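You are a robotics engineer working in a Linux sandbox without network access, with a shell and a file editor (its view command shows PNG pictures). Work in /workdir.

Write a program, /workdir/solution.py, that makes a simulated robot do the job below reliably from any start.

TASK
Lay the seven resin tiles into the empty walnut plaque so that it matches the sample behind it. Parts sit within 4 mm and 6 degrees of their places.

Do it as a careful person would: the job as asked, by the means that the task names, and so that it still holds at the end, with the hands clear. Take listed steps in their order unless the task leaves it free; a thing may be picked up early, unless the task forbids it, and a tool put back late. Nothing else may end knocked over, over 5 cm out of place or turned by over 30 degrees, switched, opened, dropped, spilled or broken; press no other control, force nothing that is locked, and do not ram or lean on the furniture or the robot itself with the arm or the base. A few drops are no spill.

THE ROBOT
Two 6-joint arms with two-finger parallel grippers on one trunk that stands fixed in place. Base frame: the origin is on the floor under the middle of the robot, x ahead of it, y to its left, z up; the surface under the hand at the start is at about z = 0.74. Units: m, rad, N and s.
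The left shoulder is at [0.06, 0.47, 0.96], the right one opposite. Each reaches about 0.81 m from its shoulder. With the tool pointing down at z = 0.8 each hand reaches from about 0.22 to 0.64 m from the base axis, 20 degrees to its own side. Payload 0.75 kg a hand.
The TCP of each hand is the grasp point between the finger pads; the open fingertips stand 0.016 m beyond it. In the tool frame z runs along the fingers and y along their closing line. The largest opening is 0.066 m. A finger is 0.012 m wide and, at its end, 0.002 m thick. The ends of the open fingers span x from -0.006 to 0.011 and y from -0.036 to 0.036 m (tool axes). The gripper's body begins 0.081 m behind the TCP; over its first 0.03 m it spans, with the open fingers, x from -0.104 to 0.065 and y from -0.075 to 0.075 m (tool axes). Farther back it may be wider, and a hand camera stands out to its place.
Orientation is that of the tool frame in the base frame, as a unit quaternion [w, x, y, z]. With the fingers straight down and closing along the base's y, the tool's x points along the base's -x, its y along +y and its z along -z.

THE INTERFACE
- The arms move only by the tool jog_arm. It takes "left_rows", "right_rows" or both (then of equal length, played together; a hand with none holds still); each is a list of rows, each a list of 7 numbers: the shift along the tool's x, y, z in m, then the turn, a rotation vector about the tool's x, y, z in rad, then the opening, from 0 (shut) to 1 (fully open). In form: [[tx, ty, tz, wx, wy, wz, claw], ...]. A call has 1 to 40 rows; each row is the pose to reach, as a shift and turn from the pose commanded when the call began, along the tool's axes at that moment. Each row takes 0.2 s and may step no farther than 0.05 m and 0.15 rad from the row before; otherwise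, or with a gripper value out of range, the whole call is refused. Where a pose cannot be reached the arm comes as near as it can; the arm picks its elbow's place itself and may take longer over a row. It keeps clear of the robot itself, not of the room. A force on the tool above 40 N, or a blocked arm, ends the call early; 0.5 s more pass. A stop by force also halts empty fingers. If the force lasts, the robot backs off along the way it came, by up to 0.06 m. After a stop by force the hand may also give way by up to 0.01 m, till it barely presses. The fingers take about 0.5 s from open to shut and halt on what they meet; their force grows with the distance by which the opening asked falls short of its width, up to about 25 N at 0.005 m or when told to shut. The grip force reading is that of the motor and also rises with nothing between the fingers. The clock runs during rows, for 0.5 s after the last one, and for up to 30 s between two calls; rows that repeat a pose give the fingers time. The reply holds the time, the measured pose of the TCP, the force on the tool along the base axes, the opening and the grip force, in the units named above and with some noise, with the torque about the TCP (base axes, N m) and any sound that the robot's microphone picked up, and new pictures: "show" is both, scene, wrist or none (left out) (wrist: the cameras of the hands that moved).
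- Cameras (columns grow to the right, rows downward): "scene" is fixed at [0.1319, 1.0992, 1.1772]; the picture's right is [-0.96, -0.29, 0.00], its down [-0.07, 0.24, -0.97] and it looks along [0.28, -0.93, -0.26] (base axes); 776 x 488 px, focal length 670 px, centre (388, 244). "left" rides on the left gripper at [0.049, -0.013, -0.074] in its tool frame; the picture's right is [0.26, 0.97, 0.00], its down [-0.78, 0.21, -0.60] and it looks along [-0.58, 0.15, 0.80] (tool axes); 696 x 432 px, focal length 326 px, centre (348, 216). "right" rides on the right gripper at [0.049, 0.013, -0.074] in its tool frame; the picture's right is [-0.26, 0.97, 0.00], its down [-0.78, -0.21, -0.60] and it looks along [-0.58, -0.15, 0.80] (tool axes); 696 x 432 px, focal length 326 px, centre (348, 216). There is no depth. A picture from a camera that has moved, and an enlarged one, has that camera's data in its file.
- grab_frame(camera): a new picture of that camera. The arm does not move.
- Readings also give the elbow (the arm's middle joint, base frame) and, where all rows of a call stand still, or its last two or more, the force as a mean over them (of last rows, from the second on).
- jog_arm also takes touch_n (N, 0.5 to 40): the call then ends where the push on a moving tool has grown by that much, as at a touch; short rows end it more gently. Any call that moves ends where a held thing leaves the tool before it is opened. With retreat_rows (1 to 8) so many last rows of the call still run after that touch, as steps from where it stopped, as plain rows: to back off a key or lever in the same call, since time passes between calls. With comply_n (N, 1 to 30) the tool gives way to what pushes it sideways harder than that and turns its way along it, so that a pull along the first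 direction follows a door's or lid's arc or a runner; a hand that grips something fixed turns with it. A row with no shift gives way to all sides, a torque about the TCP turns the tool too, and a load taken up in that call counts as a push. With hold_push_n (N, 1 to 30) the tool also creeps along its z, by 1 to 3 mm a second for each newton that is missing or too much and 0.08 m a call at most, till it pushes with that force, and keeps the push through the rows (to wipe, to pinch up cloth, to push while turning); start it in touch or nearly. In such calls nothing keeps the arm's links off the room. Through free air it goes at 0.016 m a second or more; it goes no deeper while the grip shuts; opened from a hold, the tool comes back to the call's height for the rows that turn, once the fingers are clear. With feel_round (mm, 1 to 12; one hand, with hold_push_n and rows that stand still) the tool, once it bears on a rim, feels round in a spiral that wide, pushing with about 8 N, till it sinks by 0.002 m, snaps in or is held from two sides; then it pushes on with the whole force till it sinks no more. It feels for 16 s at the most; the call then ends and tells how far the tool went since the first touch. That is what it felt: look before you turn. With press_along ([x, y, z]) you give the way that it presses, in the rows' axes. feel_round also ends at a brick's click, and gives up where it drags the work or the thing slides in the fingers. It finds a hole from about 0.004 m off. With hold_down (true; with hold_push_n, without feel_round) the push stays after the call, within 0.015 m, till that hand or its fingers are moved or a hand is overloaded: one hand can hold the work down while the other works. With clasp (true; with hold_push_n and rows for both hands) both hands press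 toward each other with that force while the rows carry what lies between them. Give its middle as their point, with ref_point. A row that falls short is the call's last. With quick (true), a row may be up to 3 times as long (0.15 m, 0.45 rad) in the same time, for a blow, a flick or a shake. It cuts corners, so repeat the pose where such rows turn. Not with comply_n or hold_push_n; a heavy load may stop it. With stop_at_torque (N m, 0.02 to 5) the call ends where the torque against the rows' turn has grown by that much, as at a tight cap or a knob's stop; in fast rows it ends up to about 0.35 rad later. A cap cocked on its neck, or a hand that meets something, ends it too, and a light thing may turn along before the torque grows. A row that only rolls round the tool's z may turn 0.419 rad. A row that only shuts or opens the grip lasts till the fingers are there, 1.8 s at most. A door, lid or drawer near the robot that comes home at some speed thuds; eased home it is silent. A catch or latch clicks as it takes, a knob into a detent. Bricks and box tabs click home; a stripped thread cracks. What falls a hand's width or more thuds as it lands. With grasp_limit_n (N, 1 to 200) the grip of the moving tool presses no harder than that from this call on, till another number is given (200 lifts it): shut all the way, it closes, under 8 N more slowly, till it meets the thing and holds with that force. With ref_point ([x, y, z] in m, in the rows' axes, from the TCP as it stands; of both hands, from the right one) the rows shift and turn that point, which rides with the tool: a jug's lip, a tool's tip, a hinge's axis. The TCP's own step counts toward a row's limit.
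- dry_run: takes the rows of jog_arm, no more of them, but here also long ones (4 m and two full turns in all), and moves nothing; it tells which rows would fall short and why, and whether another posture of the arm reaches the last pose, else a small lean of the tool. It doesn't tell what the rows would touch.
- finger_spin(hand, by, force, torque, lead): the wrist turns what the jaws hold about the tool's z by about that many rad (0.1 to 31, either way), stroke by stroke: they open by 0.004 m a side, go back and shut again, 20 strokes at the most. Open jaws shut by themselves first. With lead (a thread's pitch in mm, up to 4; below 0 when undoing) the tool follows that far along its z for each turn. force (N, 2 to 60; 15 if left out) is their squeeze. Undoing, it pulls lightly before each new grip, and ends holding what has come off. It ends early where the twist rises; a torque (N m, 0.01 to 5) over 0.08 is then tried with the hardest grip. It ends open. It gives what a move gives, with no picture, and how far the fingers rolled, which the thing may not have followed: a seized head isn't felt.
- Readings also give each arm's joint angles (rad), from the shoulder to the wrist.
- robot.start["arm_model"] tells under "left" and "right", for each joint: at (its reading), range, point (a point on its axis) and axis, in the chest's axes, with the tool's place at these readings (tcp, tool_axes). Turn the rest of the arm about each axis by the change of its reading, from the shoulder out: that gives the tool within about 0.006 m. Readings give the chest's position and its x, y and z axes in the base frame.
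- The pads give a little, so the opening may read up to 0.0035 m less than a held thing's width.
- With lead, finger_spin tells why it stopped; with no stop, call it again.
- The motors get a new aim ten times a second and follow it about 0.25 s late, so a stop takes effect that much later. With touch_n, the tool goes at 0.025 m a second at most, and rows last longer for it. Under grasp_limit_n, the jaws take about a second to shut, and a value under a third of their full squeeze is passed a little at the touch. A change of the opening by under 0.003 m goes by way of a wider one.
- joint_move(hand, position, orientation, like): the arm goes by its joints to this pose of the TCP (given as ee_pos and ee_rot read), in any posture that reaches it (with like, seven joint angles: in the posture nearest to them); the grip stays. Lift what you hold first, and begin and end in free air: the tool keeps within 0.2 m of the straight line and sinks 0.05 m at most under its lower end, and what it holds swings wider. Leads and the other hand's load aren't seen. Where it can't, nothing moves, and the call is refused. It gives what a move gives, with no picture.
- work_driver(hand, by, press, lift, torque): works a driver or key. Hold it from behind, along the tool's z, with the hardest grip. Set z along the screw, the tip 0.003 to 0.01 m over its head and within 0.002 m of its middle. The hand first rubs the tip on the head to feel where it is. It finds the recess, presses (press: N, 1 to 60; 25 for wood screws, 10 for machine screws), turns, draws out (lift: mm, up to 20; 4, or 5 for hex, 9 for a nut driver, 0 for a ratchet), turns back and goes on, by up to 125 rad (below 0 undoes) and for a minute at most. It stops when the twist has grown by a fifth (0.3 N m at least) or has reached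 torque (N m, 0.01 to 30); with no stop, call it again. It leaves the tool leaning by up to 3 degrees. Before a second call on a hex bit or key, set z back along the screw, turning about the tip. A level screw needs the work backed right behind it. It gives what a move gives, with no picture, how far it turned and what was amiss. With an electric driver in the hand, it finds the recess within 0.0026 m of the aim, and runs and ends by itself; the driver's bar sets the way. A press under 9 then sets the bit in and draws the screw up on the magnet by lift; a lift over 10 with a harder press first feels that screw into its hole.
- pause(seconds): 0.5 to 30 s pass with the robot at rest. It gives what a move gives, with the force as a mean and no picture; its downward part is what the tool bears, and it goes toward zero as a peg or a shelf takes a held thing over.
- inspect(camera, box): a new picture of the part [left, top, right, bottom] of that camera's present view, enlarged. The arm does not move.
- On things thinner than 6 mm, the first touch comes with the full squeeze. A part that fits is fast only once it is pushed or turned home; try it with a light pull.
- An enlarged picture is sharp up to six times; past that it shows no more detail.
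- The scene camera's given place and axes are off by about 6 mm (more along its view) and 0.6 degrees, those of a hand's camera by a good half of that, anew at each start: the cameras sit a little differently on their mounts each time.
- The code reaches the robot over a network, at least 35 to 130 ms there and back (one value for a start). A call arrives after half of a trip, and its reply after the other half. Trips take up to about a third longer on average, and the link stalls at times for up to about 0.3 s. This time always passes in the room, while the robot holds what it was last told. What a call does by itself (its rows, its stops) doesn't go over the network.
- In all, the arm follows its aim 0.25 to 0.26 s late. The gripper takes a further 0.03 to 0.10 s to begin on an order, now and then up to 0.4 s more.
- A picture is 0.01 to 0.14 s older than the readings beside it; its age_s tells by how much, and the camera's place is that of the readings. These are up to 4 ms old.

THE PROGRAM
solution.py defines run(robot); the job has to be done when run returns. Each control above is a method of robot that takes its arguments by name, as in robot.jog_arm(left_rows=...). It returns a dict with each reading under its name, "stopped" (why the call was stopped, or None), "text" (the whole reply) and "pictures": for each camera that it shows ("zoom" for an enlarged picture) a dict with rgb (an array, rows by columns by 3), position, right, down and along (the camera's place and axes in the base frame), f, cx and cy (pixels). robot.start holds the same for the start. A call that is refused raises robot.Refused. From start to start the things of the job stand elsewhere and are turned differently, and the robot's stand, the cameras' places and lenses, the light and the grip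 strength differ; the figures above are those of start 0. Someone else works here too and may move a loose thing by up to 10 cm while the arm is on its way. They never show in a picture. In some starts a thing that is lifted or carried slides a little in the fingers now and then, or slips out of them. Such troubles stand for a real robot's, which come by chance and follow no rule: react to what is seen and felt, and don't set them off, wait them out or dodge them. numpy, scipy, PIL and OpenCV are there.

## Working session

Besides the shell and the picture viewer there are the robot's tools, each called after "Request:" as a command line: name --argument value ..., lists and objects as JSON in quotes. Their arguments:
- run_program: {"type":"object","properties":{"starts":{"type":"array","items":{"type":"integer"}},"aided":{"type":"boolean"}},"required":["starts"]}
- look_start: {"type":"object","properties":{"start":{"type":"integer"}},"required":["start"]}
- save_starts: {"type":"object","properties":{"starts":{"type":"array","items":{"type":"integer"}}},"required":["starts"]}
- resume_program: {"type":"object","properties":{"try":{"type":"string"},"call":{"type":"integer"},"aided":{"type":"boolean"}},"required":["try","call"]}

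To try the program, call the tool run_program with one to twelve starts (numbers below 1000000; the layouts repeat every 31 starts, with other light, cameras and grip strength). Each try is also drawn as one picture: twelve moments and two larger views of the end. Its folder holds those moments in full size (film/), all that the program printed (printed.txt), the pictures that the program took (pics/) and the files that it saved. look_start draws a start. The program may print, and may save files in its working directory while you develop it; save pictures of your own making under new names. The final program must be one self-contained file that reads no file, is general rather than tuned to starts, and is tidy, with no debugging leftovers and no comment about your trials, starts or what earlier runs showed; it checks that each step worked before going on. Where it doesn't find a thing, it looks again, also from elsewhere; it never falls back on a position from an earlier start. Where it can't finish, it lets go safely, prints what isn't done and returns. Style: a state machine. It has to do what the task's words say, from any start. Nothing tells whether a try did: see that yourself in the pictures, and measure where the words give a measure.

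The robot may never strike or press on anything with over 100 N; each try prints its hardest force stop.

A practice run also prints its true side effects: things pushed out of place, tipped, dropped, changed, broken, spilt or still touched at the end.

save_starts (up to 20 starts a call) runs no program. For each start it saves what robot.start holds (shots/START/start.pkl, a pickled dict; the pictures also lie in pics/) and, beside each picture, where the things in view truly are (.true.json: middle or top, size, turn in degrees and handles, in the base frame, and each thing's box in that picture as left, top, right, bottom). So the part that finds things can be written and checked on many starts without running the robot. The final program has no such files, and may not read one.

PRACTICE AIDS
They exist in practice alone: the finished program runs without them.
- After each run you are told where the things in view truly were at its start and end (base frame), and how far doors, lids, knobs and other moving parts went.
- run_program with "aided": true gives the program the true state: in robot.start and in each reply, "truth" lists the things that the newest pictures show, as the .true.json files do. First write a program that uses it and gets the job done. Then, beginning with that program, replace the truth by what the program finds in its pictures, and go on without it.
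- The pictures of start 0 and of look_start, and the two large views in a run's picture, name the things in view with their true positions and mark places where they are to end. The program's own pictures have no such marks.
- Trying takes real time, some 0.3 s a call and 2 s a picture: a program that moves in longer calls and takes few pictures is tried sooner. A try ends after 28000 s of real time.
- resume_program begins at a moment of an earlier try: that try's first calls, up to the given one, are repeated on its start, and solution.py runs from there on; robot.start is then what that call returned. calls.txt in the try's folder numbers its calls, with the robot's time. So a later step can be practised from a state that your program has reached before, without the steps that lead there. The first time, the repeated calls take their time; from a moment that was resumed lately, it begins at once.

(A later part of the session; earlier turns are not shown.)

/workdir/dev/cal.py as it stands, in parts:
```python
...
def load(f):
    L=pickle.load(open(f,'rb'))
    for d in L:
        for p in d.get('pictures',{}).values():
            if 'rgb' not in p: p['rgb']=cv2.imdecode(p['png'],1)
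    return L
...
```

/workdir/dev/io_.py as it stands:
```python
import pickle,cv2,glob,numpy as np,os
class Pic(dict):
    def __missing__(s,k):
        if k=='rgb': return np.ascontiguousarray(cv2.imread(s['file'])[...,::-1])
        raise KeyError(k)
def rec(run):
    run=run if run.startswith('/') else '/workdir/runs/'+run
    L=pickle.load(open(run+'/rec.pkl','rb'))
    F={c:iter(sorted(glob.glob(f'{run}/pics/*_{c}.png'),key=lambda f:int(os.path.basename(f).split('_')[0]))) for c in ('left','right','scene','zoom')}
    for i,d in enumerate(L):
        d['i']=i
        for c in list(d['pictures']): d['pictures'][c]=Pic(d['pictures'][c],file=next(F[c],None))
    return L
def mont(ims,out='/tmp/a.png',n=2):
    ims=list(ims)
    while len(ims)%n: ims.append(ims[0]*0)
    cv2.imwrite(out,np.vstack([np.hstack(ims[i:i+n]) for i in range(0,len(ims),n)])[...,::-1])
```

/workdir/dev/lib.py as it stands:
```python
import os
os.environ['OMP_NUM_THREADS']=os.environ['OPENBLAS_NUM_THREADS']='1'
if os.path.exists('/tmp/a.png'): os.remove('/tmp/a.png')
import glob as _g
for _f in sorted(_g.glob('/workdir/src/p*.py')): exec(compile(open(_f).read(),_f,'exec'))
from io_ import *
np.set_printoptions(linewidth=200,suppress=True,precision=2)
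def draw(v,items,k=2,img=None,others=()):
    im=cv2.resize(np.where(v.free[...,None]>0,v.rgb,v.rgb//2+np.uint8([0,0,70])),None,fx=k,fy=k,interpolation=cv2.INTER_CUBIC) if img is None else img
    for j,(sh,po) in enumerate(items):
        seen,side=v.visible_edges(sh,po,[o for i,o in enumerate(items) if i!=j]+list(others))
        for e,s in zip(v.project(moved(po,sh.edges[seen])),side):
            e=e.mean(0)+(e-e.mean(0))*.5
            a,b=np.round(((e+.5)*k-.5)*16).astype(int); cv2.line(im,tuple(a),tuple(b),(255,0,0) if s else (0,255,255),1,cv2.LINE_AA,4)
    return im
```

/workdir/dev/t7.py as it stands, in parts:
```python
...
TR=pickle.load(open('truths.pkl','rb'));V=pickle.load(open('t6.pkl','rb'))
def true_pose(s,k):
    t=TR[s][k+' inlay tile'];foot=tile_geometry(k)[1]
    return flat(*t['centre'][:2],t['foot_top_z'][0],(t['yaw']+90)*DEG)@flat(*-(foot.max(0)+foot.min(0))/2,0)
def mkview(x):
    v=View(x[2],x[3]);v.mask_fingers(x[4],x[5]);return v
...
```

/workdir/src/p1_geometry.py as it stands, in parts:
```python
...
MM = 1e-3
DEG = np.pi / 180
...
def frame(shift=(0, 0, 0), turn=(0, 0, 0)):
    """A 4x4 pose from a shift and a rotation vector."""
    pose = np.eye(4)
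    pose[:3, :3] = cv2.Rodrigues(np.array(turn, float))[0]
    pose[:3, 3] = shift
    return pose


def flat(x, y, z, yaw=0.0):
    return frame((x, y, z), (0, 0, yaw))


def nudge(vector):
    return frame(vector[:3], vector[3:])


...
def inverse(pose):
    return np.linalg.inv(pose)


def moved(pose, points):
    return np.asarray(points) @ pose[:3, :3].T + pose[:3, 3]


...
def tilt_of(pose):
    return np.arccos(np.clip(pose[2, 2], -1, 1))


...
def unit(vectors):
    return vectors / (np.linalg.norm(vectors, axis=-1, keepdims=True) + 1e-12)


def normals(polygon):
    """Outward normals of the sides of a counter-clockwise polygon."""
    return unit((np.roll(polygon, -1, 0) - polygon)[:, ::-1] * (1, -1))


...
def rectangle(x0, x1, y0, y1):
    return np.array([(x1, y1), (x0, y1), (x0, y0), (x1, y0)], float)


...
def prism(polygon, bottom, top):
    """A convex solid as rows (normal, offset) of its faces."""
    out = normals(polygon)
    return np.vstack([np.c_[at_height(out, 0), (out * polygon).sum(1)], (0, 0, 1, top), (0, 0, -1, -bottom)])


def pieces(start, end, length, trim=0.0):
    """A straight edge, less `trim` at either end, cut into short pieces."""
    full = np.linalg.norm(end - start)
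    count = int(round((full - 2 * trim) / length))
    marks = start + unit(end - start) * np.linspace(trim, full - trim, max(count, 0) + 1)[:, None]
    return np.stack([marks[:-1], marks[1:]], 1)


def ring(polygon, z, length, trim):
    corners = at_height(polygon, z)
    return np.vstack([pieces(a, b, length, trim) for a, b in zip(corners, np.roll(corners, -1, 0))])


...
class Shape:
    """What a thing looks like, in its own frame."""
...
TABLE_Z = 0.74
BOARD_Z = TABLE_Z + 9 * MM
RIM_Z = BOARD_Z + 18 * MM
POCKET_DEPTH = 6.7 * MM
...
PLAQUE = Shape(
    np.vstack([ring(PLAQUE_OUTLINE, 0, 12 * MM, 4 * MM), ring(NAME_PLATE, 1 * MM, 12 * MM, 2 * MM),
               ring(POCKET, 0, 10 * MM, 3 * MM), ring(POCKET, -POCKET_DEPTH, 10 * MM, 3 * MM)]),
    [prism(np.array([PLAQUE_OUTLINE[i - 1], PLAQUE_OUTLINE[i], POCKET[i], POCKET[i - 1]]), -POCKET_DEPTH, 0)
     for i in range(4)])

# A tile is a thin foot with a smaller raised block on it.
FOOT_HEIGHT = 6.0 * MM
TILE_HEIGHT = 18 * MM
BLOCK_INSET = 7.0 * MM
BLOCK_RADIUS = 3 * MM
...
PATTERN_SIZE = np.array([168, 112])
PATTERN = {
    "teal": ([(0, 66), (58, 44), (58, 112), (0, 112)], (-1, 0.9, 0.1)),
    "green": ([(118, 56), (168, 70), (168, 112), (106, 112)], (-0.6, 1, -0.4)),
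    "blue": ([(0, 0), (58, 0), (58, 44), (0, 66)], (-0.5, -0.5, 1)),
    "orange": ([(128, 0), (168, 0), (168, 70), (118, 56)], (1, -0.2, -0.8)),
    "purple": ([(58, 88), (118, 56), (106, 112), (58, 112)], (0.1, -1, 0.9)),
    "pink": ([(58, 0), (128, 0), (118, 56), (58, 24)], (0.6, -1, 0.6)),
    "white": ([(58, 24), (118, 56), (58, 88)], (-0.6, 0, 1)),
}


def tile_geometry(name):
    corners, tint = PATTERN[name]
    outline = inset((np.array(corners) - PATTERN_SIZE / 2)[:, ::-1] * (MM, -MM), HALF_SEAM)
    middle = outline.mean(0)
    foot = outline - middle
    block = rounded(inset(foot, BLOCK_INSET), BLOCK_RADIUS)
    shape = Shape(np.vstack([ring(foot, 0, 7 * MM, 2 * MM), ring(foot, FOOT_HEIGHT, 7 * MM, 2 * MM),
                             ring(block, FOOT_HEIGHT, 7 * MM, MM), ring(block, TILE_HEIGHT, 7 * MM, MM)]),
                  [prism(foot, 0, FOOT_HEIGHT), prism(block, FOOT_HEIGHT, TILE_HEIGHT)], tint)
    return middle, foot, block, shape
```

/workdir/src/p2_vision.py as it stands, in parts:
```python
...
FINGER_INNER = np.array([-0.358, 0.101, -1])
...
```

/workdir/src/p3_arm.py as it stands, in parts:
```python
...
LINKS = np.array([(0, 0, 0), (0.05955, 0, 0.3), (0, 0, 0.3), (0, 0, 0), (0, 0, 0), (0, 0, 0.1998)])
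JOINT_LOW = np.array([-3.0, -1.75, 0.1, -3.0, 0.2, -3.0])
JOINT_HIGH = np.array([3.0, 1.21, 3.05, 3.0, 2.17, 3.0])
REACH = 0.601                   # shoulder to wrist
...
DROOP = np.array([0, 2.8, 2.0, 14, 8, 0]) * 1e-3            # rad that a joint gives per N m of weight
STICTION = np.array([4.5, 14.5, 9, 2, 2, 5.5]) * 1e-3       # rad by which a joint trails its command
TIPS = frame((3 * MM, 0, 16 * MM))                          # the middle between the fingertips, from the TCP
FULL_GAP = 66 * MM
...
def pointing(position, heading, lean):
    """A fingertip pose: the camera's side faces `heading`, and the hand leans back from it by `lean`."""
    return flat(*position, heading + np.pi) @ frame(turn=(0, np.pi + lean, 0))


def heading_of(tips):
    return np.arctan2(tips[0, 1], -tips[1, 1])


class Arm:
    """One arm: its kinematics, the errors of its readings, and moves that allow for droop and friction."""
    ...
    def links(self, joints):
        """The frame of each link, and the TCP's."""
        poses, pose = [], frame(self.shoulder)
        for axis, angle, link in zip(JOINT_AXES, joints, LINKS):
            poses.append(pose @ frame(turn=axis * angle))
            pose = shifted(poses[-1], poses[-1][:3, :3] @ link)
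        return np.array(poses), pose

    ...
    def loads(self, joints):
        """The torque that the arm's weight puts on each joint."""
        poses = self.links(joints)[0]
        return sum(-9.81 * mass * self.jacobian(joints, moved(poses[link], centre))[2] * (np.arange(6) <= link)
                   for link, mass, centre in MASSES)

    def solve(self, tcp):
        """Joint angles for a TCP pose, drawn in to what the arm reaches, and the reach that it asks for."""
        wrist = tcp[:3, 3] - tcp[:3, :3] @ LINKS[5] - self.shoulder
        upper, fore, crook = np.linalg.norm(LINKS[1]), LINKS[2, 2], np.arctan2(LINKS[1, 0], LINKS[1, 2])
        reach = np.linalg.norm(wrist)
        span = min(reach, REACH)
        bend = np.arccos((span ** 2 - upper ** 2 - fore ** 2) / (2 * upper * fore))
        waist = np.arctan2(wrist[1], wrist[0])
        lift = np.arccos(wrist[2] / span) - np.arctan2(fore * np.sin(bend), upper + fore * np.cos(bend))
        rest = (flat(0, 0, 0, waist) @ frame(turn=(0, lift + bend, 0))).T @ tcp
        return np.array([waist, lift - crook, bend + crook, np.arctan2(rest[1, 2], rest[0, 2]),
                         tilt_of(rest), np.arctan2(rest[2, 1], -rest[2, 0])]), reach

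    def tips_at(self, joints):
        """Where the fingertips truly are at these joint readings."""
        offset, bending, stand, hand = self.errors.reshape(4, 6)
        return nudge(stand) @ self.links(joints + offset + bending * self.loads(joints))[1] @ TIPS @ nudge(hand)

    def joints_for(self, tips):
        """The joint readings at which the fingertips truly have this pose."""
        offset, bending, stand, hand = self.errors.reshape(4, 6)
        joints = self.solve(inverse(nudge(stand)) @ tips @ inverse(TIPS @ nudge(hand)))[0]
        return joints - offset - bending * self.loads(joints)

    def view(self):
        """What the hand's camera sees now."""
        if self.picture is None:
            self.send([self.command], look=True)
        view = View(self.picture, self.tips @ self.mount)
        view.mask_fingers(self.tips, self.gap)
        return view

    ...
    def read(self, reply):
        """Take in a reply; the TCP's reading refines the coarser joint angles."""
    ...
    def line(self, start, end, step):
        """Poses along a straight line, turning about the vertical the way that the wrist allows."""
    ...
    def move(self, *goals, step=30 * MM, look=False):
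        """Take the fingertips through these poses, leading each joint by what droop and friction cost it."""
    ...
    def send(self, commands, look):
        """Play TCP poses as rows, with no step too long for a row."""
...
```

View /workdir/start0/pics/000_scene.png

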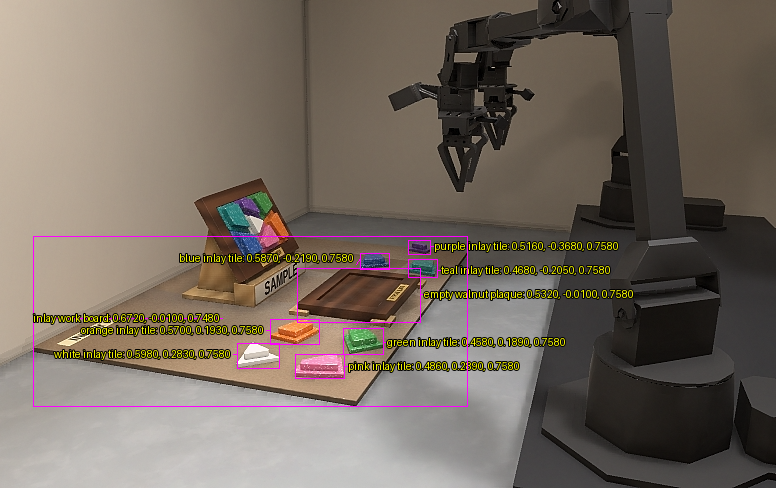

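```bash
cd /workdir && cat solution.py | tail -n 120 | head -n 80; ls runs; ls runs/008_start5 runs/008_start5/pics; cat dev/t6.py
```

```text
        self.read(self.robot.joint_move(
            hand=self.side, position=self.command[:3, 3].tolist(),
            orientation=np.roll(Rotation.from_matrix(self.command[:3, :3]).as_quat(), 1).tolist(),
            like=np.insert(joints * np.where(JOINT_AXES[:, 2], -self.sign, 1), 2, 0).tolist()))

    def line(self, start, end, step):
        """Poses along a straight line, turning about the vertical the way that the wrist allows."""
        change = self.joints_for(end) - self.joints_for(start)
        swing = heading_of(end) - heading_of(start)
        swing += 2 * np.pi * np.round((change[0] - change[5] - swing) / (2 * np.pi))
        rest = as_vector(inverse(start) @ flat(0, 0, 0, -swing) @ end)[3:]
        way = end[:3, 3] - start[:3, 3]
        count = int(max(np.linalg.norm(way) / step, np.hypot(swing, np.linalg.norm(rest)) / 0.11)) + 1
        poses = []
        for part in np.arange(1, count + 1) / count:
            poses.append(flat(0, 0, 0, part * swing) @ start @ frame(turn=part * rest))
            poses[-1][:3, 3] = start[:3, 3] + part * way
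        return poses

    def move(self, *goals, step=30 * MM, look=False):
        """Take the fingertips through these poses, leading each joint by what droop and friction cost it."""
        poses = [pose for a, b in zip((self.tips, *goals), goals) for pose in self.line(a, b, step)]
        path = np.array([self.joints] + [self.joints_for(pose) for pose in poses])
        drag = np.clip(np.diff(path, axis=0) / 5e-4, -1, 1)
        aims = [joints - self.bias - DROOP * self.loads(joints) + STICTION * way
                for joints, way in zip(path, [drag[0], *drag])]
        aims = [self.solve(self.links(np.clip(aim, JOINT_LOW, JOINT_HIGH))[1])[0] for aim in aims]
        self.send([self.links(aim)[1] for aim in aims + aims[-1:]], look)
        self.bias = np.clip(self.bias + self.joints - path[-1], -0.03, 0.03)

    def settle(self, goal, across=0.6 * MM, up=1.2 * MM, tries=5):
        """Repeat a move till the readings agree with it."""
        for _ in range(tries):
            miss = self.tips[:3, 3] - goal[:3, 3]
            turn = np.linalg.norm(as_vector(inverse(goal) @ self.tips)[3:])
            if np.hypot(*miss[:2]) < across and abs(miss[2]) < up and turn < 20 * across:
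                return True
            self.move(goal, step=10 * MM)
        return False

    def grip(self, opening, look=False):
        self.opening = np.clip(opening, 0, FULL_GAP)
        self.send([self.command] * 2, look)

    def send(self, commands, look):
        """Play TCP poses as rows, with no step too long for a row."""
        queue, last = [], self.command
        for command in commands:
            change = as_vector(inverse(last) @ command)
            count = int(max(np.linalg.norm(change[:3]) / 0.048, np.linalg.norm(change[3:]) / 0.125)) + 1
            queue += [last @ nudge(change * part / count) for part in range(1, count + 1)]
            last = command
        while queue:
            batch, queue = queue[:16], queue[16:]
            rows = [[*as_vector(inverse(self.command) @ pose).tolist(), float(self.opening / FULL_GAP)]
                    for pose in batch]
            reply = self.robot.jog_arm(**{f"{self.side}_rows": rows}, show="wrist" if look and not queue else "none")
            self.command = batch[-1]
            self.read(reply)
            if reply["stopped"]:
                raise Interrupted(reply["stopped"])
def run(robot):
    np.set_printoptions(precision=1,suppress=True,linewidth=200)
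    arms=[Arm(robot,s) for s in ('left','right')]
    for a in arms: a.reset(pointing((.3,.35*a.sign,.96),np.pi,25*DEG))
    a=arms[0]
    g=pointing((.54,.04,.85),-65*DEG,33*DEG); a.move(g)
    c=a.solve(a.command)[0]
    for name,amp,n,hold in (('fast',1,1,1),('fasthold',1,1,6),('slow',1,8,1),('vslow',1,15,1),('bigfast',2.5,3,1),('ease',1,0,1)):
        E=[]
        d=np.array([12,25,-20,10,10,15])*1e-3*amp
        for k in range(12):
            s=(-1)**k
            fr=np.arange(1,n+1)/n if n else [.5,.75,.88,.95,1]
            a.send([a.links(c+s*d*(2*f-1))[1] for f in [*fr]+[1]*hold],False)
            E.append(np.r_[(a.joints-c-s*d),a.tcp[:3,3]-a.command[:3,3]]*1e3)
        E=np.array(E[2:])
        print('#',name,'\n',E[::2].mean(0),E[1::2].mean(0),'\n sd',np.sqrt((E[::2].var(0,ddof=1)+E[1::2].var(0,ddof=1))/2),'\n elbow',E[:,2])


004_start0
005_start18
006_start18
007_start18
008_start1
008_start11
008_start5
008_start8
009_start18
010_start18
runs/008_start5:
calls.txt
film
film.png
pics
printed.txt
rec.pkl
solution.py

runs/008_start5/pics:
000_left.json
000_left.png
000_right.json
000_right.png
000_scene.json
000_scene.png
001_left.json
001_left.png
002_right.json
002_right.png
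004_left.json
004_left.png
005_left.json
005_left.png
006_left.json
006_left.png
008_left.json
008_left.png
010_left.json
010_left.png
013_left.json
013_left.png
015_left.json
015_left.png
018_left.json
018_left.png
020_left.json
020_left.png
023_left.json
023_left.png
026_left.json
026_left.png
028_left.json
028_left.png
031_left.json
031_left.png
033_left.json
033_left.png
036_left.json
036_left.png
039_left.json
039_left.png
043_left.json
043_left.png
045_left.json
045_left.png
048_left.json
048_left.png
050_left.json
050_left.png
053_left.json
053_left.png
055_left.json
055_left.png
058_left.json
058_left.png
063_left.json
063_left.png
069_left.json
069_left.png
071_left.json
071_left.png
077_left.json
077_left.png
079_left.json
079_left.png
082_left.json
082_left.png
084_left.json
084_left.png
086_left.json
086_left.png
089_left.json
089_left.png
091_left.json
091_left.png
093_left.json
093_left.png
096_left.json
096_left.png
098_left.json
098_left.png
100_left.json
100_left.png
106_right.json
106_right.png
107_right.json
107_right.png
108_right.json
108_right.png
109_right.json
109_right.png
112_right.json
112_right.png
114_right.json
114_right.png
116_right.json
116_right.png
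119_right.json
119_right.png
121_right.json
121_right.png
123_right.json
123_right.png
126_right.json
126_right.png
128_right.json
128_right.png
130_right.json
130_right.png
133_right.json
133_right.png
135_right.json
135_right.png
137_right.json
137_right.png
140_right.json
140_right.png
142_right.json
142_right.png
144_right.json
144_right.png
146_right.json
146_right.png
149_right.json
149_right.png
151_right.json
151_right.png
153_right.json
153_right.png
155_right.json
155_right.png
158_right.json
158_right.png
160_right.json
160_right.png
165_right.json
165_right.png
167_right.json
167_right.png
172_right.json
172_right.png
176_right.json
176_right.png
179_right.json
179_right.png
181_right.json
181_right.png
183_right.json
183_right.png
185_right.json
185_right.png
from lib import *
from types import SimpleNamespace as NS
TR=pickle.load(open('truths.pkl','rb'))
out={}
for s in (1,5,8,11):
    L=rec(f'008_start{s}'); PL=flat(*TR[s]['empty walnut plaque']['centre'][:2],RIM_Z);out[s]=[]
    for sd in ('left','right'):
        a=Arm(NS(start=L[0]),sd);D=[d for d in L if d.get('side')==sd and d['pictures']]
        a.read(D[0]);assert a.find_fingers();a.anchor(PL);I=[]
        for d in D[1:]:
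            a.read(d);v=a.view();c=v.pose
            if a.calibrate(v,PLAQUE,PL): I.append(as_vector(inverse(PL)@v.pose@inverse(c)@PL)*1e3)
        I=np.array(I);print(s,sd,np.linalg.norm(I[:,:3],axis=1).round(1)[:14],'late rms',I[8:].std(0))
        for d in D[1:]:
            a.read(d);v=a.view();ok=a.calibrate(v,PLAQUE,PL);out[s].append((d['tag'],sd,a.picture,v.pose,v.pose@inverse(a.mount),a.gap,ok))
pickle.dump(out,open('t6.pkl','wb'))
```

```bash
cd /workdir/dev && cat > u1.py <<'E'
from t7 import *
ims=[]
for x in V[5]:
    print(x[0],x[1],x[3][:3,3],x[6],end=' | ')
    if x[0] in('survey','park'): ims.append(mkview(x).rgb)
mont(ims[:6],n=2)
E
python u1.py | cut -c1-1500
```

```text
survey left [0.36 0.19 1.04] True | survey left [0.43 0.34 1.05] False | survey left [0.33 0.03 1.04] True | orange left [0.53 0.23 0.91] True | green left [0.43 0.27 0.89] True | pink left [0.43 0.39 0.89] True | plaque left [0.41 0.04 0.93] True | plaque left [0.39 0.06 1.  ] True | plaque left [0.42 0.07 0.97] True | pink left [0.39 0.36 0.9 ] True | plaque left [0.39 0.1  0.98] True | green left [0.43 0.18 0.92] True | white left [0.52 0.35 0.9 ] False | white left [0.55 0.3  0.93] False | plaque left [0.36 0.   0.98] True | plaque left [0.44 0.1  0.95] True | green left [0.48 0.18 0.91] False | orange left [0.48 0.13 0.89] True | pink left [0.42 0.22 0.89] False | white left [0.56 0.2  0.9 ] False | plaque left [0.51 0.   0.95] True | plaque left [0.52 0.05 0.91] True | plaque left [0.53 0.06 1.  ] True | plaque left [0.51 0.08 0.94] True | plaque left [0.51 0.01 0.97] True | orange left [0.59 0.14 0.93] False | plaque left [0.48 0.01 1.  ] True | plaque left [0.48 0.02 1.  ] True | plaque left [0.5  0.06 0.99] True | plaque left [ 0.49 -0.01  0.91] True | plaque left [0.52 0.02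 1.01] True | plaque left [0.48 0.01 1.03] True | plaque left [ 0.5  -0.    0.95] True | plaque left [0.52 0.03 0.94] True | plaque left [0.47 0.01 0.95] True | plaque left [0.52 0.08 0.98] True | plaque left [ 0.47 -0.02  0.94] True | survey right [ 0.36 -0.19  1.05] True | survey right [ 0.42 -0.34  1.05] False | survey right [ 0.33 -0.03  1.05] True | blue right [ 0.53 -0.26  0.93] True | plaqu
```

View /tmp/a.png

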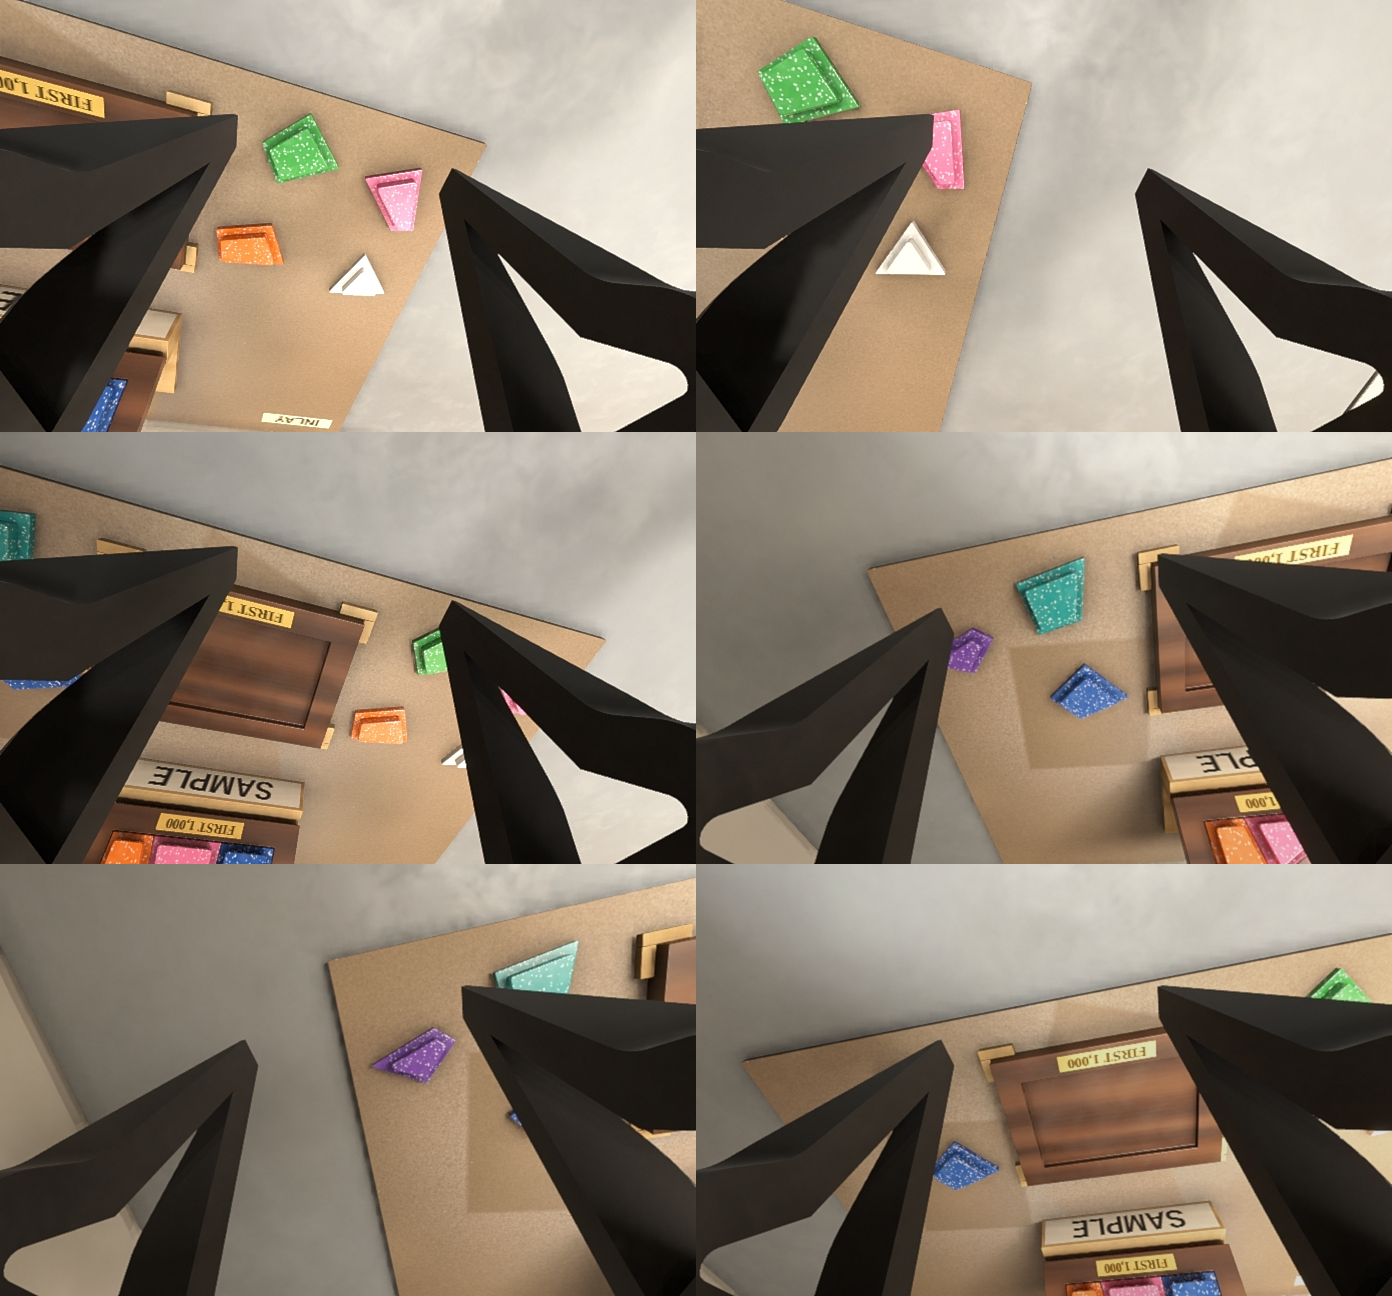

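```bash
cd /workdir && python - <<'E'
import re
p=open('src/p1_geometry.py').read()
p=p.replace("RIM_Z = BOARD_Z + 18 * MM","RIM_Z = BOARD_Z + 17.7 * MM")
p=p.replace("FOOT_HEIGHT = 6.0 * MM\nTILE_HEIGHT = 18 * MM\nBLOCK_INSET = 7.0 * MM","FOOT_HEIGHT = 5.6 * MM\nTILE_HEIGHT = 16.5 * MM\nBLOCK_INSET = 6.8 * MM")
a=p.index('PATTERN = {');b=p.index('def tile_geometry')
p=p[:a]+'''PATTERN = {
    "blue": ([(0, 0), (58, 0), (58, 44), (0, 66)], (-0.5, -0.5, 1)),
    "orange": ([(128, 0), (168, 0), (168, 70), (118, 56)], (1, -0.2, -0.8)),
    "teal": ([(0, 66), (58, 44), (58, 112), (0, 112)], (-1, 0.9, 0.1)),
    "green": ([(118, 56), (168, 70), (168, 112), (106, 112)], (-0.6, 1, -0.4)),
    "pink": ([(58, 0), (128, 0), (118, 56), (58, 24)], (0.6, -1, 0.6)),
    "purple": ([(58, 88), (118, 56), (106, 112), (58, 112)], (0.1, -1, 0.9)),
    "white": ([(58, 24), (118, 56), (58, 88)], (-0.6, 0, 1)),
}


'''+p[b:]
p=p.replace('''    return np.asarray(points) @ pose[:3, :3].T + pose[:3, 3]
''','''    """Points in the frame that `pose` is given in; many poses give a set of points each."""
    if pose.ndim > 2:
        return points @ np.swapaxes(pose[..., :3, :3], -1, -2) + pose[..., None, :3, 3]
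    return np.asarray(points) @ pose[:3, :3].T + pose[:3, 3]
''')
p=p.replace("np.clip(pose[2, 2], -1, 1)","np.clip(pose[..., 2, 2], -1, 1)")
p=p.replace('''def pieces(start''','''def outside(solid, points):
    """About how far the points lie outside a convex solid."""
    return (points @ solid[:, :3].T - solid[:, 3]).max(-1)


def pieces(start''')
open('src/p1_geometry.py','w').write(p)

p=open('src/p3_arm.py').read()
a=p.index('    def solve');b=p.index('    def tips_at')
p=p[:a]+'''    def solve(self, tcp):
        """Joint angles for TCP poses, drawn in to what the arm reaches, and the reach that they ask for."""
        wrist = tcp[..., :3, 3] - tcp[..., :3, :3] @ LINKS[5] - self.shoulder
        upper, fore, crook = np.linalg.norm(LINKS[1]), LINKS[2, 2], np.arctan2(LINKS[1, 0], LINKS[1, 2])
        reach = np.linalg.norm(wrist, axis=-1)
        span = np.minimum(reach, REACH)
        bend = np.arccos((span ** 2 - upper ** 2 - fore ** 2) / (2 * upper * fore))
        waist = np.arctan2(wrist[..., 1], wrist[..., 0])
        lift = np.arccos(wrist[..., 2] / span) - np.arctan2(fore * np.sin(bend), upper + fore * np.cos(bend))
        undo = Rotation.from_euler("ZY", np.c_[waist.ravel(), (lift + bend).ravel()]).inv()
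        rest = undo.as_matrix().reshape(*waist.shape, 3, 3) @ tcp[..., :3, :3]
        return np.stack([waist, lift - crook, bend + crook, np.arctan2(rest[..., 1, 2], rest[..., 0, 2]),
                         tilt_of(rest), np.arctan2(rest[..., 2, 1], -rest[..., 2, 0])], -1), reach

'''+p[b:]
a=p.index('    def move');b=p.index('    def settle')
p=p[:a]+'''    def move(self, *goals, step=30 * MM, look=False, free=True):
        """Take the fingertips through these poses, leading each joint by what droop and friction cost it.

        What a move through free air misses by is allowed for in the next ones.
        """
        poses = [pose for a, b in zip((self.tips, *goals), goals) for pose in self.line(a, b, step)]
        path = np.array([self.joints] + [self.joints_for(pose) for pose in poses])
        ways = np.clip(np.diff(path, axis=0) / 5e-4, -1, 1)
        easing = path[-1] + np.outer((0.3, 0.08, 0, 0), path[-2] - path[-1])
        aims = [joints - self.bias - DROOP * self.loads(joints) + self.stiction * way
                for joints, way in zip([*path[:-1], *easing], [ways[0], *ways, *[ways[-1]] * 3])]
        aims = [self.solve(self.links(np.clip(aim, JOINT_LOW, JOINT_HIGH))[1])[0] for aim in aims]
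        self.send([self.links(aim)[1] for aim in aims], look)
        if free:
            miss = np.clip(self.joints - path[-1], -0.01, 0.01)
            self.bias = np.clip(self.bias + 0.55 * miss, -0.025, 0.025)
            self.stiction = np.clip(self.stiction - 0.2 * miss * ways[-1], 0.5 * STICTION, 1.5 * STICTION)

'''+p[b:]
open('src/p3_arm.py','w').write(p)
E
cat > src/p4_plan.py <<'E'


# ---------------------------------------------------------------- tiles, grips and routes

GRIP_HEIGHT = 11 * MM
LEANS = np.r_[-48:39:6, 39] * DEG
# Points on the rim of a finger's inner face, and the hand's outermost corners, in the fingertips' frame.
FINGER_RIM = np.array([(x, 0, 0) for x in np.linspace(-5, 5, 5)]
                      + [(-5, 0, 0) + length * FINGER_INNER for length in (4, 8, 12, 16, 24)]
                      + [(5 + 0.2 * length, 0.1 * length, -length) for length in (4, 8, 12, 16, 24)]) * MM
HAND_CORNERS = np.array([(x, side * y, z) for side in (-1, 1) for x, y, z in (
    (0, 36, 0), (15, 65, -50), (-25, 65, -50), (62, 75, -97), (-40, 75, -97), (-107, 25, -115))]) * MM


@dataclass
class Grip:
    pose: np.ndarray        # the fingertips in the tile's frame
    width: float
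    cost: float


def grips_on(block):
    """Ways to pinch a block: one finger flat on a side, the other on the side or corner across from it."""
    grips = []
    outline = ring(block, 0, 0.5 * MM, 0)[:, 0, :2]
    for start, end, normal in zip(block[2::3], np.roll(block, -1, 0)[2::3], normals(block)[2::3]):
        along = unit(end - start)
        places, depths = (outline - start) @ along, (start - outline) @ normal

        def width(place, half):
            return depths[abs(places - place) < half].max()

        def fault(place):
            wedge = max((width(spot, 5.5 * MM) - width(spot, 3.5 * MM)) / (2 * MM)
                        for spot in place + np.array([-2, 2]) * MM)
            skew = abs(width(place + 4 * MM, MM) - width(place - 4 * MM, MM)) / (8 * MM)
            overhang = max(6 * MM - min(place, np.linalg.norm(end - start) - place), 0)
            return (4 * wedge ** 2 + 0.2 * skew + (abs(place - places.mean()) / (15 * MM)) ** 2
                    + overhang / (8 * MM) + max(width(place, 5 * MM) - 48 * MM, 0) / (8 * MM))

        place = min(np.arange(2 * MM, np.linalg.norm(end - start) - MM, 0.5 * MM), key=fault)
        span = width(place, 5 * MM)
        if span > FULL_GAP - 9 * MM:
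            continue
        middle = start + place * along - span / 2 * normal
        for way, lean in itertools.product((along, -along), LEANS):
            strain = (lean / (50 * DEG)) ** 2 if lean > 0 else (lean / (25 * DEG)) ** 2
            grips.append(Grip(pointing((*middle, GRIP_HEIGHT), np.arctan2(way[1], way[0]), lean),
                              span, fault(place) + strain))
    return grips


class Tile:
    def __init__(self, name):
        self.name = name
        middle, self.foot, block, self.shape = tile_geometry(name)
        self.place = flat(*middle, -POCKET_DEPTH)       # in the plaque's frame
        self.grips = grips_on(block)
        self.pose = None
E
cd dev && cat > u2.py <<'E'
from lib import *
import time
im=np.full((760,1100,3),255,np.uint8)
def px(p): return np.round(np.c_[550-p[:,1]*6000,380-p[:,0]*6000]).astype(np.int32)
for k in PATTERN:
    t0=time.time();t=Tile(k);m,foot,block,_=tile_geometry(k)
    cv2.polylines(im,[px(foot+m),px(block+m)],True,(0,0,0),1,cv2.LINE_AA)
    G=[g for g in t.grips if abs(tilt_of(g.pose)-np.pi)<.01][::2]
    print(k,[(round(g.width*1e3,1),round(g.cost,2),round(heading_of(g.pose)/DEG)) for g in G],round(time.time()-t0,2))
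    for g,c in zip(G,[(255,0,0),(0,160,0),(0,0,255),(200,0,200)]):
        P=[moved(g.pose,np.array([(-.005,s*g.width/2,0),(.005,s*g.width/2,0)]))[:,:2]+m for s in (-1,1)]
        cv2.polylines(im,[px(p) for p in P],False,c,3);cv2.polylines(im,[px(np.array([p.mean(0) for p in P]))],False,c,1)
mont([im],n=1)
E
python u2.py | sed 's/np.float64//g'
```

```text
blue [((42.3), (0.58), -90), ((43.4), (0.0), 0), ((43.9), (0.26), 69), ((43.4), (0.0), -180)] 0.02
orange [((49.3), (0.56), -90), ((31.9), (0.16), 0), ((50.3), (0.36), 106), ((31.8), (0.17), -170)] 0.02
teal [((45.8), (0.25), -111), ((43.4), (0.0), 0), ((44.3), (0.58), 90), ((43.4), (0.0), -180)] 0.02
green [((36.4), (0.34), -74), ((43.2), (0.22), 0), ((36.7), (0.35), 90), ((43.2), (0.22), -168)] 0.02
pink [((35.6), (0.87), -90), ((52.6), (0.65), 10), ((34.7), (0.65), 118), ((53.4), (1.33), 180)] 0.02
purple [((26.4), (0.07), -118), ((36.2), (0.55), 12), ((26.6), (1.0), 90), ((37.2), (0.72), -180)] 0.02
white [((32.2), (0.02), -62), ((32.2), (0.01), 62), ((33.8), (0.02), 180)] 0.01
```

View /tmp/a.png

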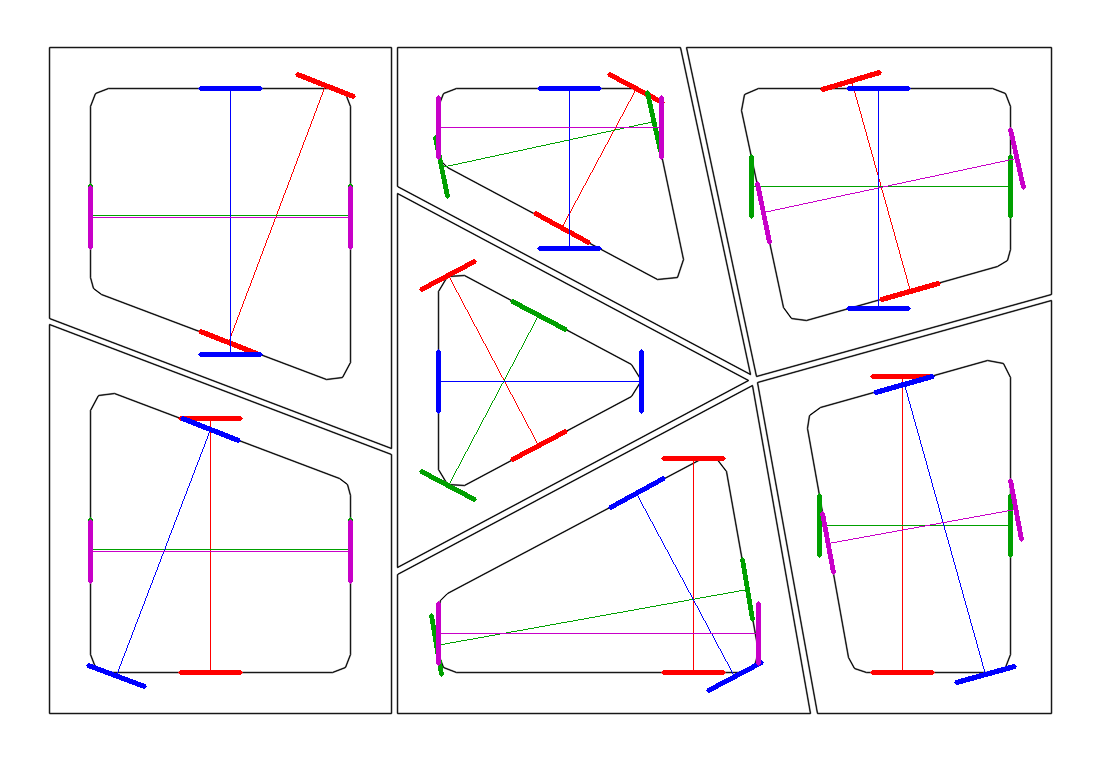

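```bash
cd /workdir && python - <<'E'
p=open('src/p4_plan.py').read()
a=p.index('# Points on the rim');b=p.index('HAND_CORNERS')
p=p[:a]+'''# Points on the back of a shut finger, and the hand's outermost corners, in the fingertips' frame.
FINGER_BACK = np.array([(x + flare * length, 2 + 0.44 * length, -length) for length in (0, 4, 8, 12, 16, 22, 30)
                        for x, flare in ((-5, -0.36), (0, 0), (5, 0.2))]) * MM
'''+p[b:]
p+='''

@dataclass
class Leg:
    """One pick and one put."""
    cost: float
    arm: Arm
    grip: Grip
    target: np.ndarray
    final: bool


def efforts(arm, tile, poses, obstacles):
    """What each grip costs on the tile at each pose (infinite if it can't be had), and the wrist's roll."""
    tips = poses[:, None] @ np.array([grip.pose for grip in tile.grips])
    joints, reach = arm.solve(arm.nominal(tips))
    cost = np.array([grip.cost for grip in tile.grips]) + (np.maximum(reach - REACH + 30 * MM, 0) / (20 * MM)) ** 2
    fine = (reach < REACH - 10 * MM) & ((joints > JOINT_LOW + 0.1) & (joints < JOINT_HIGH - 0.1)).all(-1)
    fingers = FINGER_BACK + np.array([(0, grip.width / 2 + 3 * MM, 0) for grip in tile.grips])[:, None]
    fingers = moved(tips, np.concatenate([fingers, fingers * (1, -1, 1)], 1))
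    corners = moved(tips, HAND_CORNERS)
    fine &= corners[..., 2].min(-1) > TABLE_Z + 15 * MM
    for shape, pose in obstacles:
        points = moved(inverse(pose), np.concatenate([fingers[fine], corners[fine]], 1))
        for solid in shape.solids:
            cost[fine] += (np.minimum(outside(solid, points).min(-1) - MM, 0) / (3 * MM)) ** 2
    return np.where(fine, cost, np.inf), joints[..., 5]


def best_leg(arms, tile, goal, stops, obstacles):
    """The first leg of the cheapest way to the goal: straight there, or with a new grip at one of the stops."""
    poses = np.array([tile.pose, goal, *stops])
    outward, onward = [], []
    for arm in arms:
        cost, roll = efforts(arm, tile, poses, obstacles)
        outward.append(cost + cost[0] + (abs(roll - roll[0]) / np.pi) ** 2 + 3)
        onward.append(cost + cost[1] + (abs(roll - roll[1]) / np.pi) ** 2 + 3)
    rest = np.min(onward, (0, 2))
    rest[:2] = np.inf, 0
    total = np.array(outward) + rest[:, None]
    arm, stop, grip = np.unravel_index(total.argmin(), total.shape)
    return Leg(total.min(), arms[arm], tile.grips[grip], poses[stop], stop == 1)
'''
p=p.replace("(0, 36, 0), (15, 65","(15, 65")
open('src/p4_plan.py','w').write(p)
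p=open('src/p3_arm.py').read()
a=p.index('    def joints_for');b=p.index('    def view')
p=p[:a]+'''    def nominal(self, tips):
        """The TCP's pose, as seen from the arm's own stand, for a pose of the fingertips."""
        stand, hand = self.errors.reshape(4, 6)[2:]
        return inverse(nudge(stand)) @ tips @ inverse(TIPS @ nudge(hand))

    def joints_for(self, tips):
        """The joint readings at which the fingertips truly have this pose."""
        offset, bending = self.errors.reshape(4, 6)[:2]
        joints = self.solve(self.nominal(tips))[0]
        return joints - offset - bending * self.loads(joints)

'''+p[b:]
open('src/p3_arm.py','w').write(p)
p=open('src/p1_geometry.py').read()
p=p.replace('''
# A tile is a thin''','''# The room that the sample on its easel takes up, in the plaque's frame.
EASEL = Shape(None, [prism(rectangle(155, 330, -130, 130) * MM, -30 * MM, 70 * MM),
                     prism(rectangle(180, 330, -130, 130) * MM, 0, 190 * MM)])

# A tile is a thin''')
open('src/p1_geometry.py','w').write(p)
E
cd dev && cat > u3.py <<'E'
from t7 import *
from types import SimpleNamespace as NS
import time
st=pickle.load(open('../shots/0/start.pkl','rb'))
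arms=[Arm(NS(start=st),s) for s in('left','right')]
T=[Tile(k) for k in PATTERN]
for s in (0,1,8,13,5,11,30):
    try:
        PL=flat(*TR[s]['empty walnut plaque']['centre'][:2],RIM_Z)
        for t in T: t.pose=true_pose(s,t.name)
    except KeyError: continue
    print(s,PL[1,3].round(2));t0=time.time()
    for t in T:
        stops=[flat(.34,y,TABLE_Z,a*DEG) for y in(-.12,0,.12) for a in range(0,360,15)]
        o=''
        for i in range(3):
            L=best_leg(arms,t,PL@t.place,stops,[(PLAQUE,PL),(EASEL,PL)]+[(u.shape,u.pose) for u in T if u is not t])
            q=[L.arm.solve(L.arm.nominal(p@L.grip.pose)) for p in(t.pose,L.target)]
            o+=f' | {L.cost:4.1f} {L.arm.side[0]} h{heading_of(L.grip.pose)/DEG:5.0f} l{np.arcsin(L.grip.pose[2,0])/DEG:4.0f} roll {q[0][0][5]:4.1f}>{q[1][0][5]:4.1f} reach {q[0][1]:.3f} {q[1][1]:.3f}'
            t.pose=L.target
            if L.final: break
        print(f'  {t.name:7}',o)
    print(time.time()-t0)
E
python u3.py
```

```text
0 -0.01
  blue     |  4.7 r h   69 l  36 roll  1.3> 2.5 reach 0.565 0.567
  orange   |  6.9 l h -170 l  12 roll -1.7>-1.5 reach 0.574 0.542 |  3.4 r h   -0 l  12 roll -2.5>-2.3 reach 0.507 0.566
  teal     |  6.8 r h -180 l  -0 roll  2.0> 1.6 reach 0.484 0.547 |  3.8 l h    0 l  30 roll  1.9> 2.1 reach 0.454 0.576
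  green    |  7.3 l h -168 l  -0 roll -1.3>-1.6 reach 0.493 0.449 |  3.9 r h   12 l  24 roll -2.6>-2.5 reach 0.571 0.566
  pink     |  5.3 l h  -62 l  24 roll -0.8>-2.8 reach 0.492 0.579
  purple   |  4.3 r h   62 l  30 roll  0.7> 2.6 reach 0.543 0.578
  white    |  6.6 l h -118 l  -0 roll -2.1>-2.2 reach 0.555 0.442 |  3.6 r h   62 l  24 roll  2.8> 2.7 reach 0.565 0.577
7.526483535766602
1 0.04
  blue     |  6.6 r h -180 l  -6 roll -0.1> 0.6 reach 0.583 0.530 |  3.1 l h    0 l   6 roll  1.5> 2.4 reach 0.547 0.562
  orange   |  6.8 l h  -74 l  30 roll  2.4>-2.4 reach 0.459 0.571
  teal     |  6.3 r h    0 l  -0 roll -1.1>-1.3 reach 0.515 0.548 |  3.3 l h    0 l  18 roll  2.7> 2.3 reach 0.480 0.570
  green    |  7.9 l h -168 l  -0 roll -1.3>-1.4 reach 0.467 0.450 |  4.5 r h   12 l  36 roll -1.9>-2.2 reach 0.557 0.570
  pink     |  5.0 l h  -62 l  18 roll -0.8>-2.8 reach 0.484 0.563
  purple   |  8.7 r h -118 l  -0 roll  0.1> 0.3 reach 0.486 0.444 |  5.6 l h    0 l  36 roll  2.0> 2.0 reach 0.557 0.577
  white    |  3.3 l h  -62 l  18 roll -2.9>-2.7 reach 0.478 0.570
7.564323425292969
8 -0.11
  blue     |  3.7 r h -180 l -12 roll -0.4> 0.9 reach 0.504 0.578
  orange   |  8.1 l h  106 l  24 roll  2.9> 1.2 reach 0.536 0.554 |  3.6 r h  180 l  -0 roll  2.3> 0.6 reach 0.545 0.542
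  teal     |  3.9 r h    0 l  30 roll -0.9>-2.1 reach 0.474 0.569
  green    |  4.5 r h   12 l  36 roll -2.7>-2.1 reach 0.564 0.469
  pink     |  8.8 l h -170 l  -0 roll  0.6>-0.4 reach 0.506 0.547 |  4.4 r h -170 l  -0 roll  1.6> 0.5 reach 0.547 0.562
  purple   |  5.7 r h   12 l  12 roll  0.8>-2.7 reach 0.568 0.582
  white    |  6.2 l h -118 l  12 roll -2.1>-2.2 reach 0.567 0.509 |  3.1 r h   62 l   6 roll  2.8> 2.7 reach 0.523 0.574
7.306374788284302
13 -0.06
  blue     |  3.8 r h    0 l  30 roll -1.4>-2.0 reach 0.526 0.572
  orange   |  7.2 l h  -74 l  12 roll  2.7> 2.8 reach 0.570 0.505 |  3.3 r h  180 l  -0 roll  0.5> 0.7 reach 0.550 0.571
  teal     |  5.6 r h   69 l  36 roll -1.0> 2.2 reach 0.359 0.564
  green    |  7.0 l h -168 l  -0 roll -0.8>-1.2 reach 0.544 0.549 |  3.6 r h   12 l  12 roll -2.1>-2.7 reach 0.516 0.573
  pink     |  7.0 l h  -62 l  39 roll  1.0>-2.7 reach 0.424 0.570
  purple   |  4.8 r h   12 l  24 roll -1.0>-2.5 reach 0.358 0.576
  white    |  6.3 l h -118 l  -0 roll -2.2>-2.4 reach 0.573 0.541 |  3.3 r h   62 l  18 roll  2.7> 2.7 reach 0.481 0.564
7.076552391052246
5 -0.01
  blue     |  6.5 r h -180 l  -6 roll -0.2> 0.6 reach 0.572 0.530 |  3.3 l h    0 l  18 roll  1.3> 2.2 reach 0.551 0.567
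  orange   |  6.9 l h  180 l  12 roll -2.2>-1.6 reach 0.570 0.537 |  3.5 r h   -0 l  12 roll -2.8>-2.3 reach 0.501 0.566
  teal     |  6.8 r h -180 l  -0 roll  2.0> 1.6 reach 0.484 0.547 |  3.8 l h    0 l  30 roll  1.9> 2.1 reach 0.454 0.576
  green    |  7.3 l h -168 l  -0 roll -1.3>-1.6 reach 0.493 0.449 |  3.9 r h   12 l  24 roll -2.6>-2.5 reach 0.571 0.566
  pink     |  5.3 l h  -62 l  24 roll -0.8>-2.8 reach 0.492 0.579
  purple   |  4.2 r h   62 l  30 roll  1.0> 2.6 reach 0.496 0.578
  white    |  6.6 l h -118 l  -0 roll -2.1>-2.2 reach 0.555 0.442 |  3.6 r h   62 l  24 roll  2.8> 2.7 reach 0.565 0.577
8.370297193527222
11 -0.01
  blue     |  4.7 r h   69 l  36 roll  1.3> 2.5 reach 0.565 0.567
  orange   |  6.9 l h  180 l  -0 roll -2.8>-1.8 reach 0.575 0.546 |  3.5 r h   -0 l  12 roll -2.8>-2.3 reach 0.501 0.566
  teal     |  6.8 r h -180 l  -0 roll  2.0> 1.6 reach 0.484 0.547 |  3.8 l h    0 l  30 roll  1.9> 2.1 reach 0.454 0.576
  green    |  7.3 l h -168 l  -0 roll -1.3>-1.6 reach 0.493 0.449 |  3.9 r h   12 l  24 roll -2.6>-2.5 reach 0.571 0.566
  pink     |  5.3 l h  -62 l  24 roll -0.8>-2.8 reach 0.492 0.579
  purple   |  5.1 r h   62 l  30 roll -0.7> 2.6 reach 0.469 0.578
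  white    |  6.6 l h -118 l  -0 roll -2.1>-2.2 reach 0.555 0.442 |  3.6 r h   62 l  24 roll  2.8> 2.7 reach 0.565 0.577
7.115475177764893
30 -0.11
  blue     |  3.7 r h -180 l -12 roll -0.4> 0.9 reach 0.504 0.578
  orange   |  7.5 l h  -74 l  24 roll  2.4> 2.6 reach 0.563 0.465 |  3.3 r h  180 l  -0 roll  0.5> 0.6 reach 0.550 0.542
  teal     |  3.9 r h    0 l  30 roll -0.9>-2.1 reach 0.474 0.569
  green    |  4.5 r h   12 l  36 roll -2.7>-2.1 reach 0.564 0.469
  pink     |  8.8 l h -170 l  -0 roll  0.6>-0.4 reach 0.506 0.547 |  4.4 r h -170 l  -0 roll  1.6> 0.5 reach 0.547 0.562
  purple   |  3.4 r h   62 l  12 roll  2.2> 2.6 reach 0.400 0.577
  white    |  6.2 l h -118 l  12 roll -2.1>-2.2 reach 0.567 0.509 |  3.1 r h   62 l   6 roll  2.8> 2.7 reach 0.523 0.574
6.559474468231201
```

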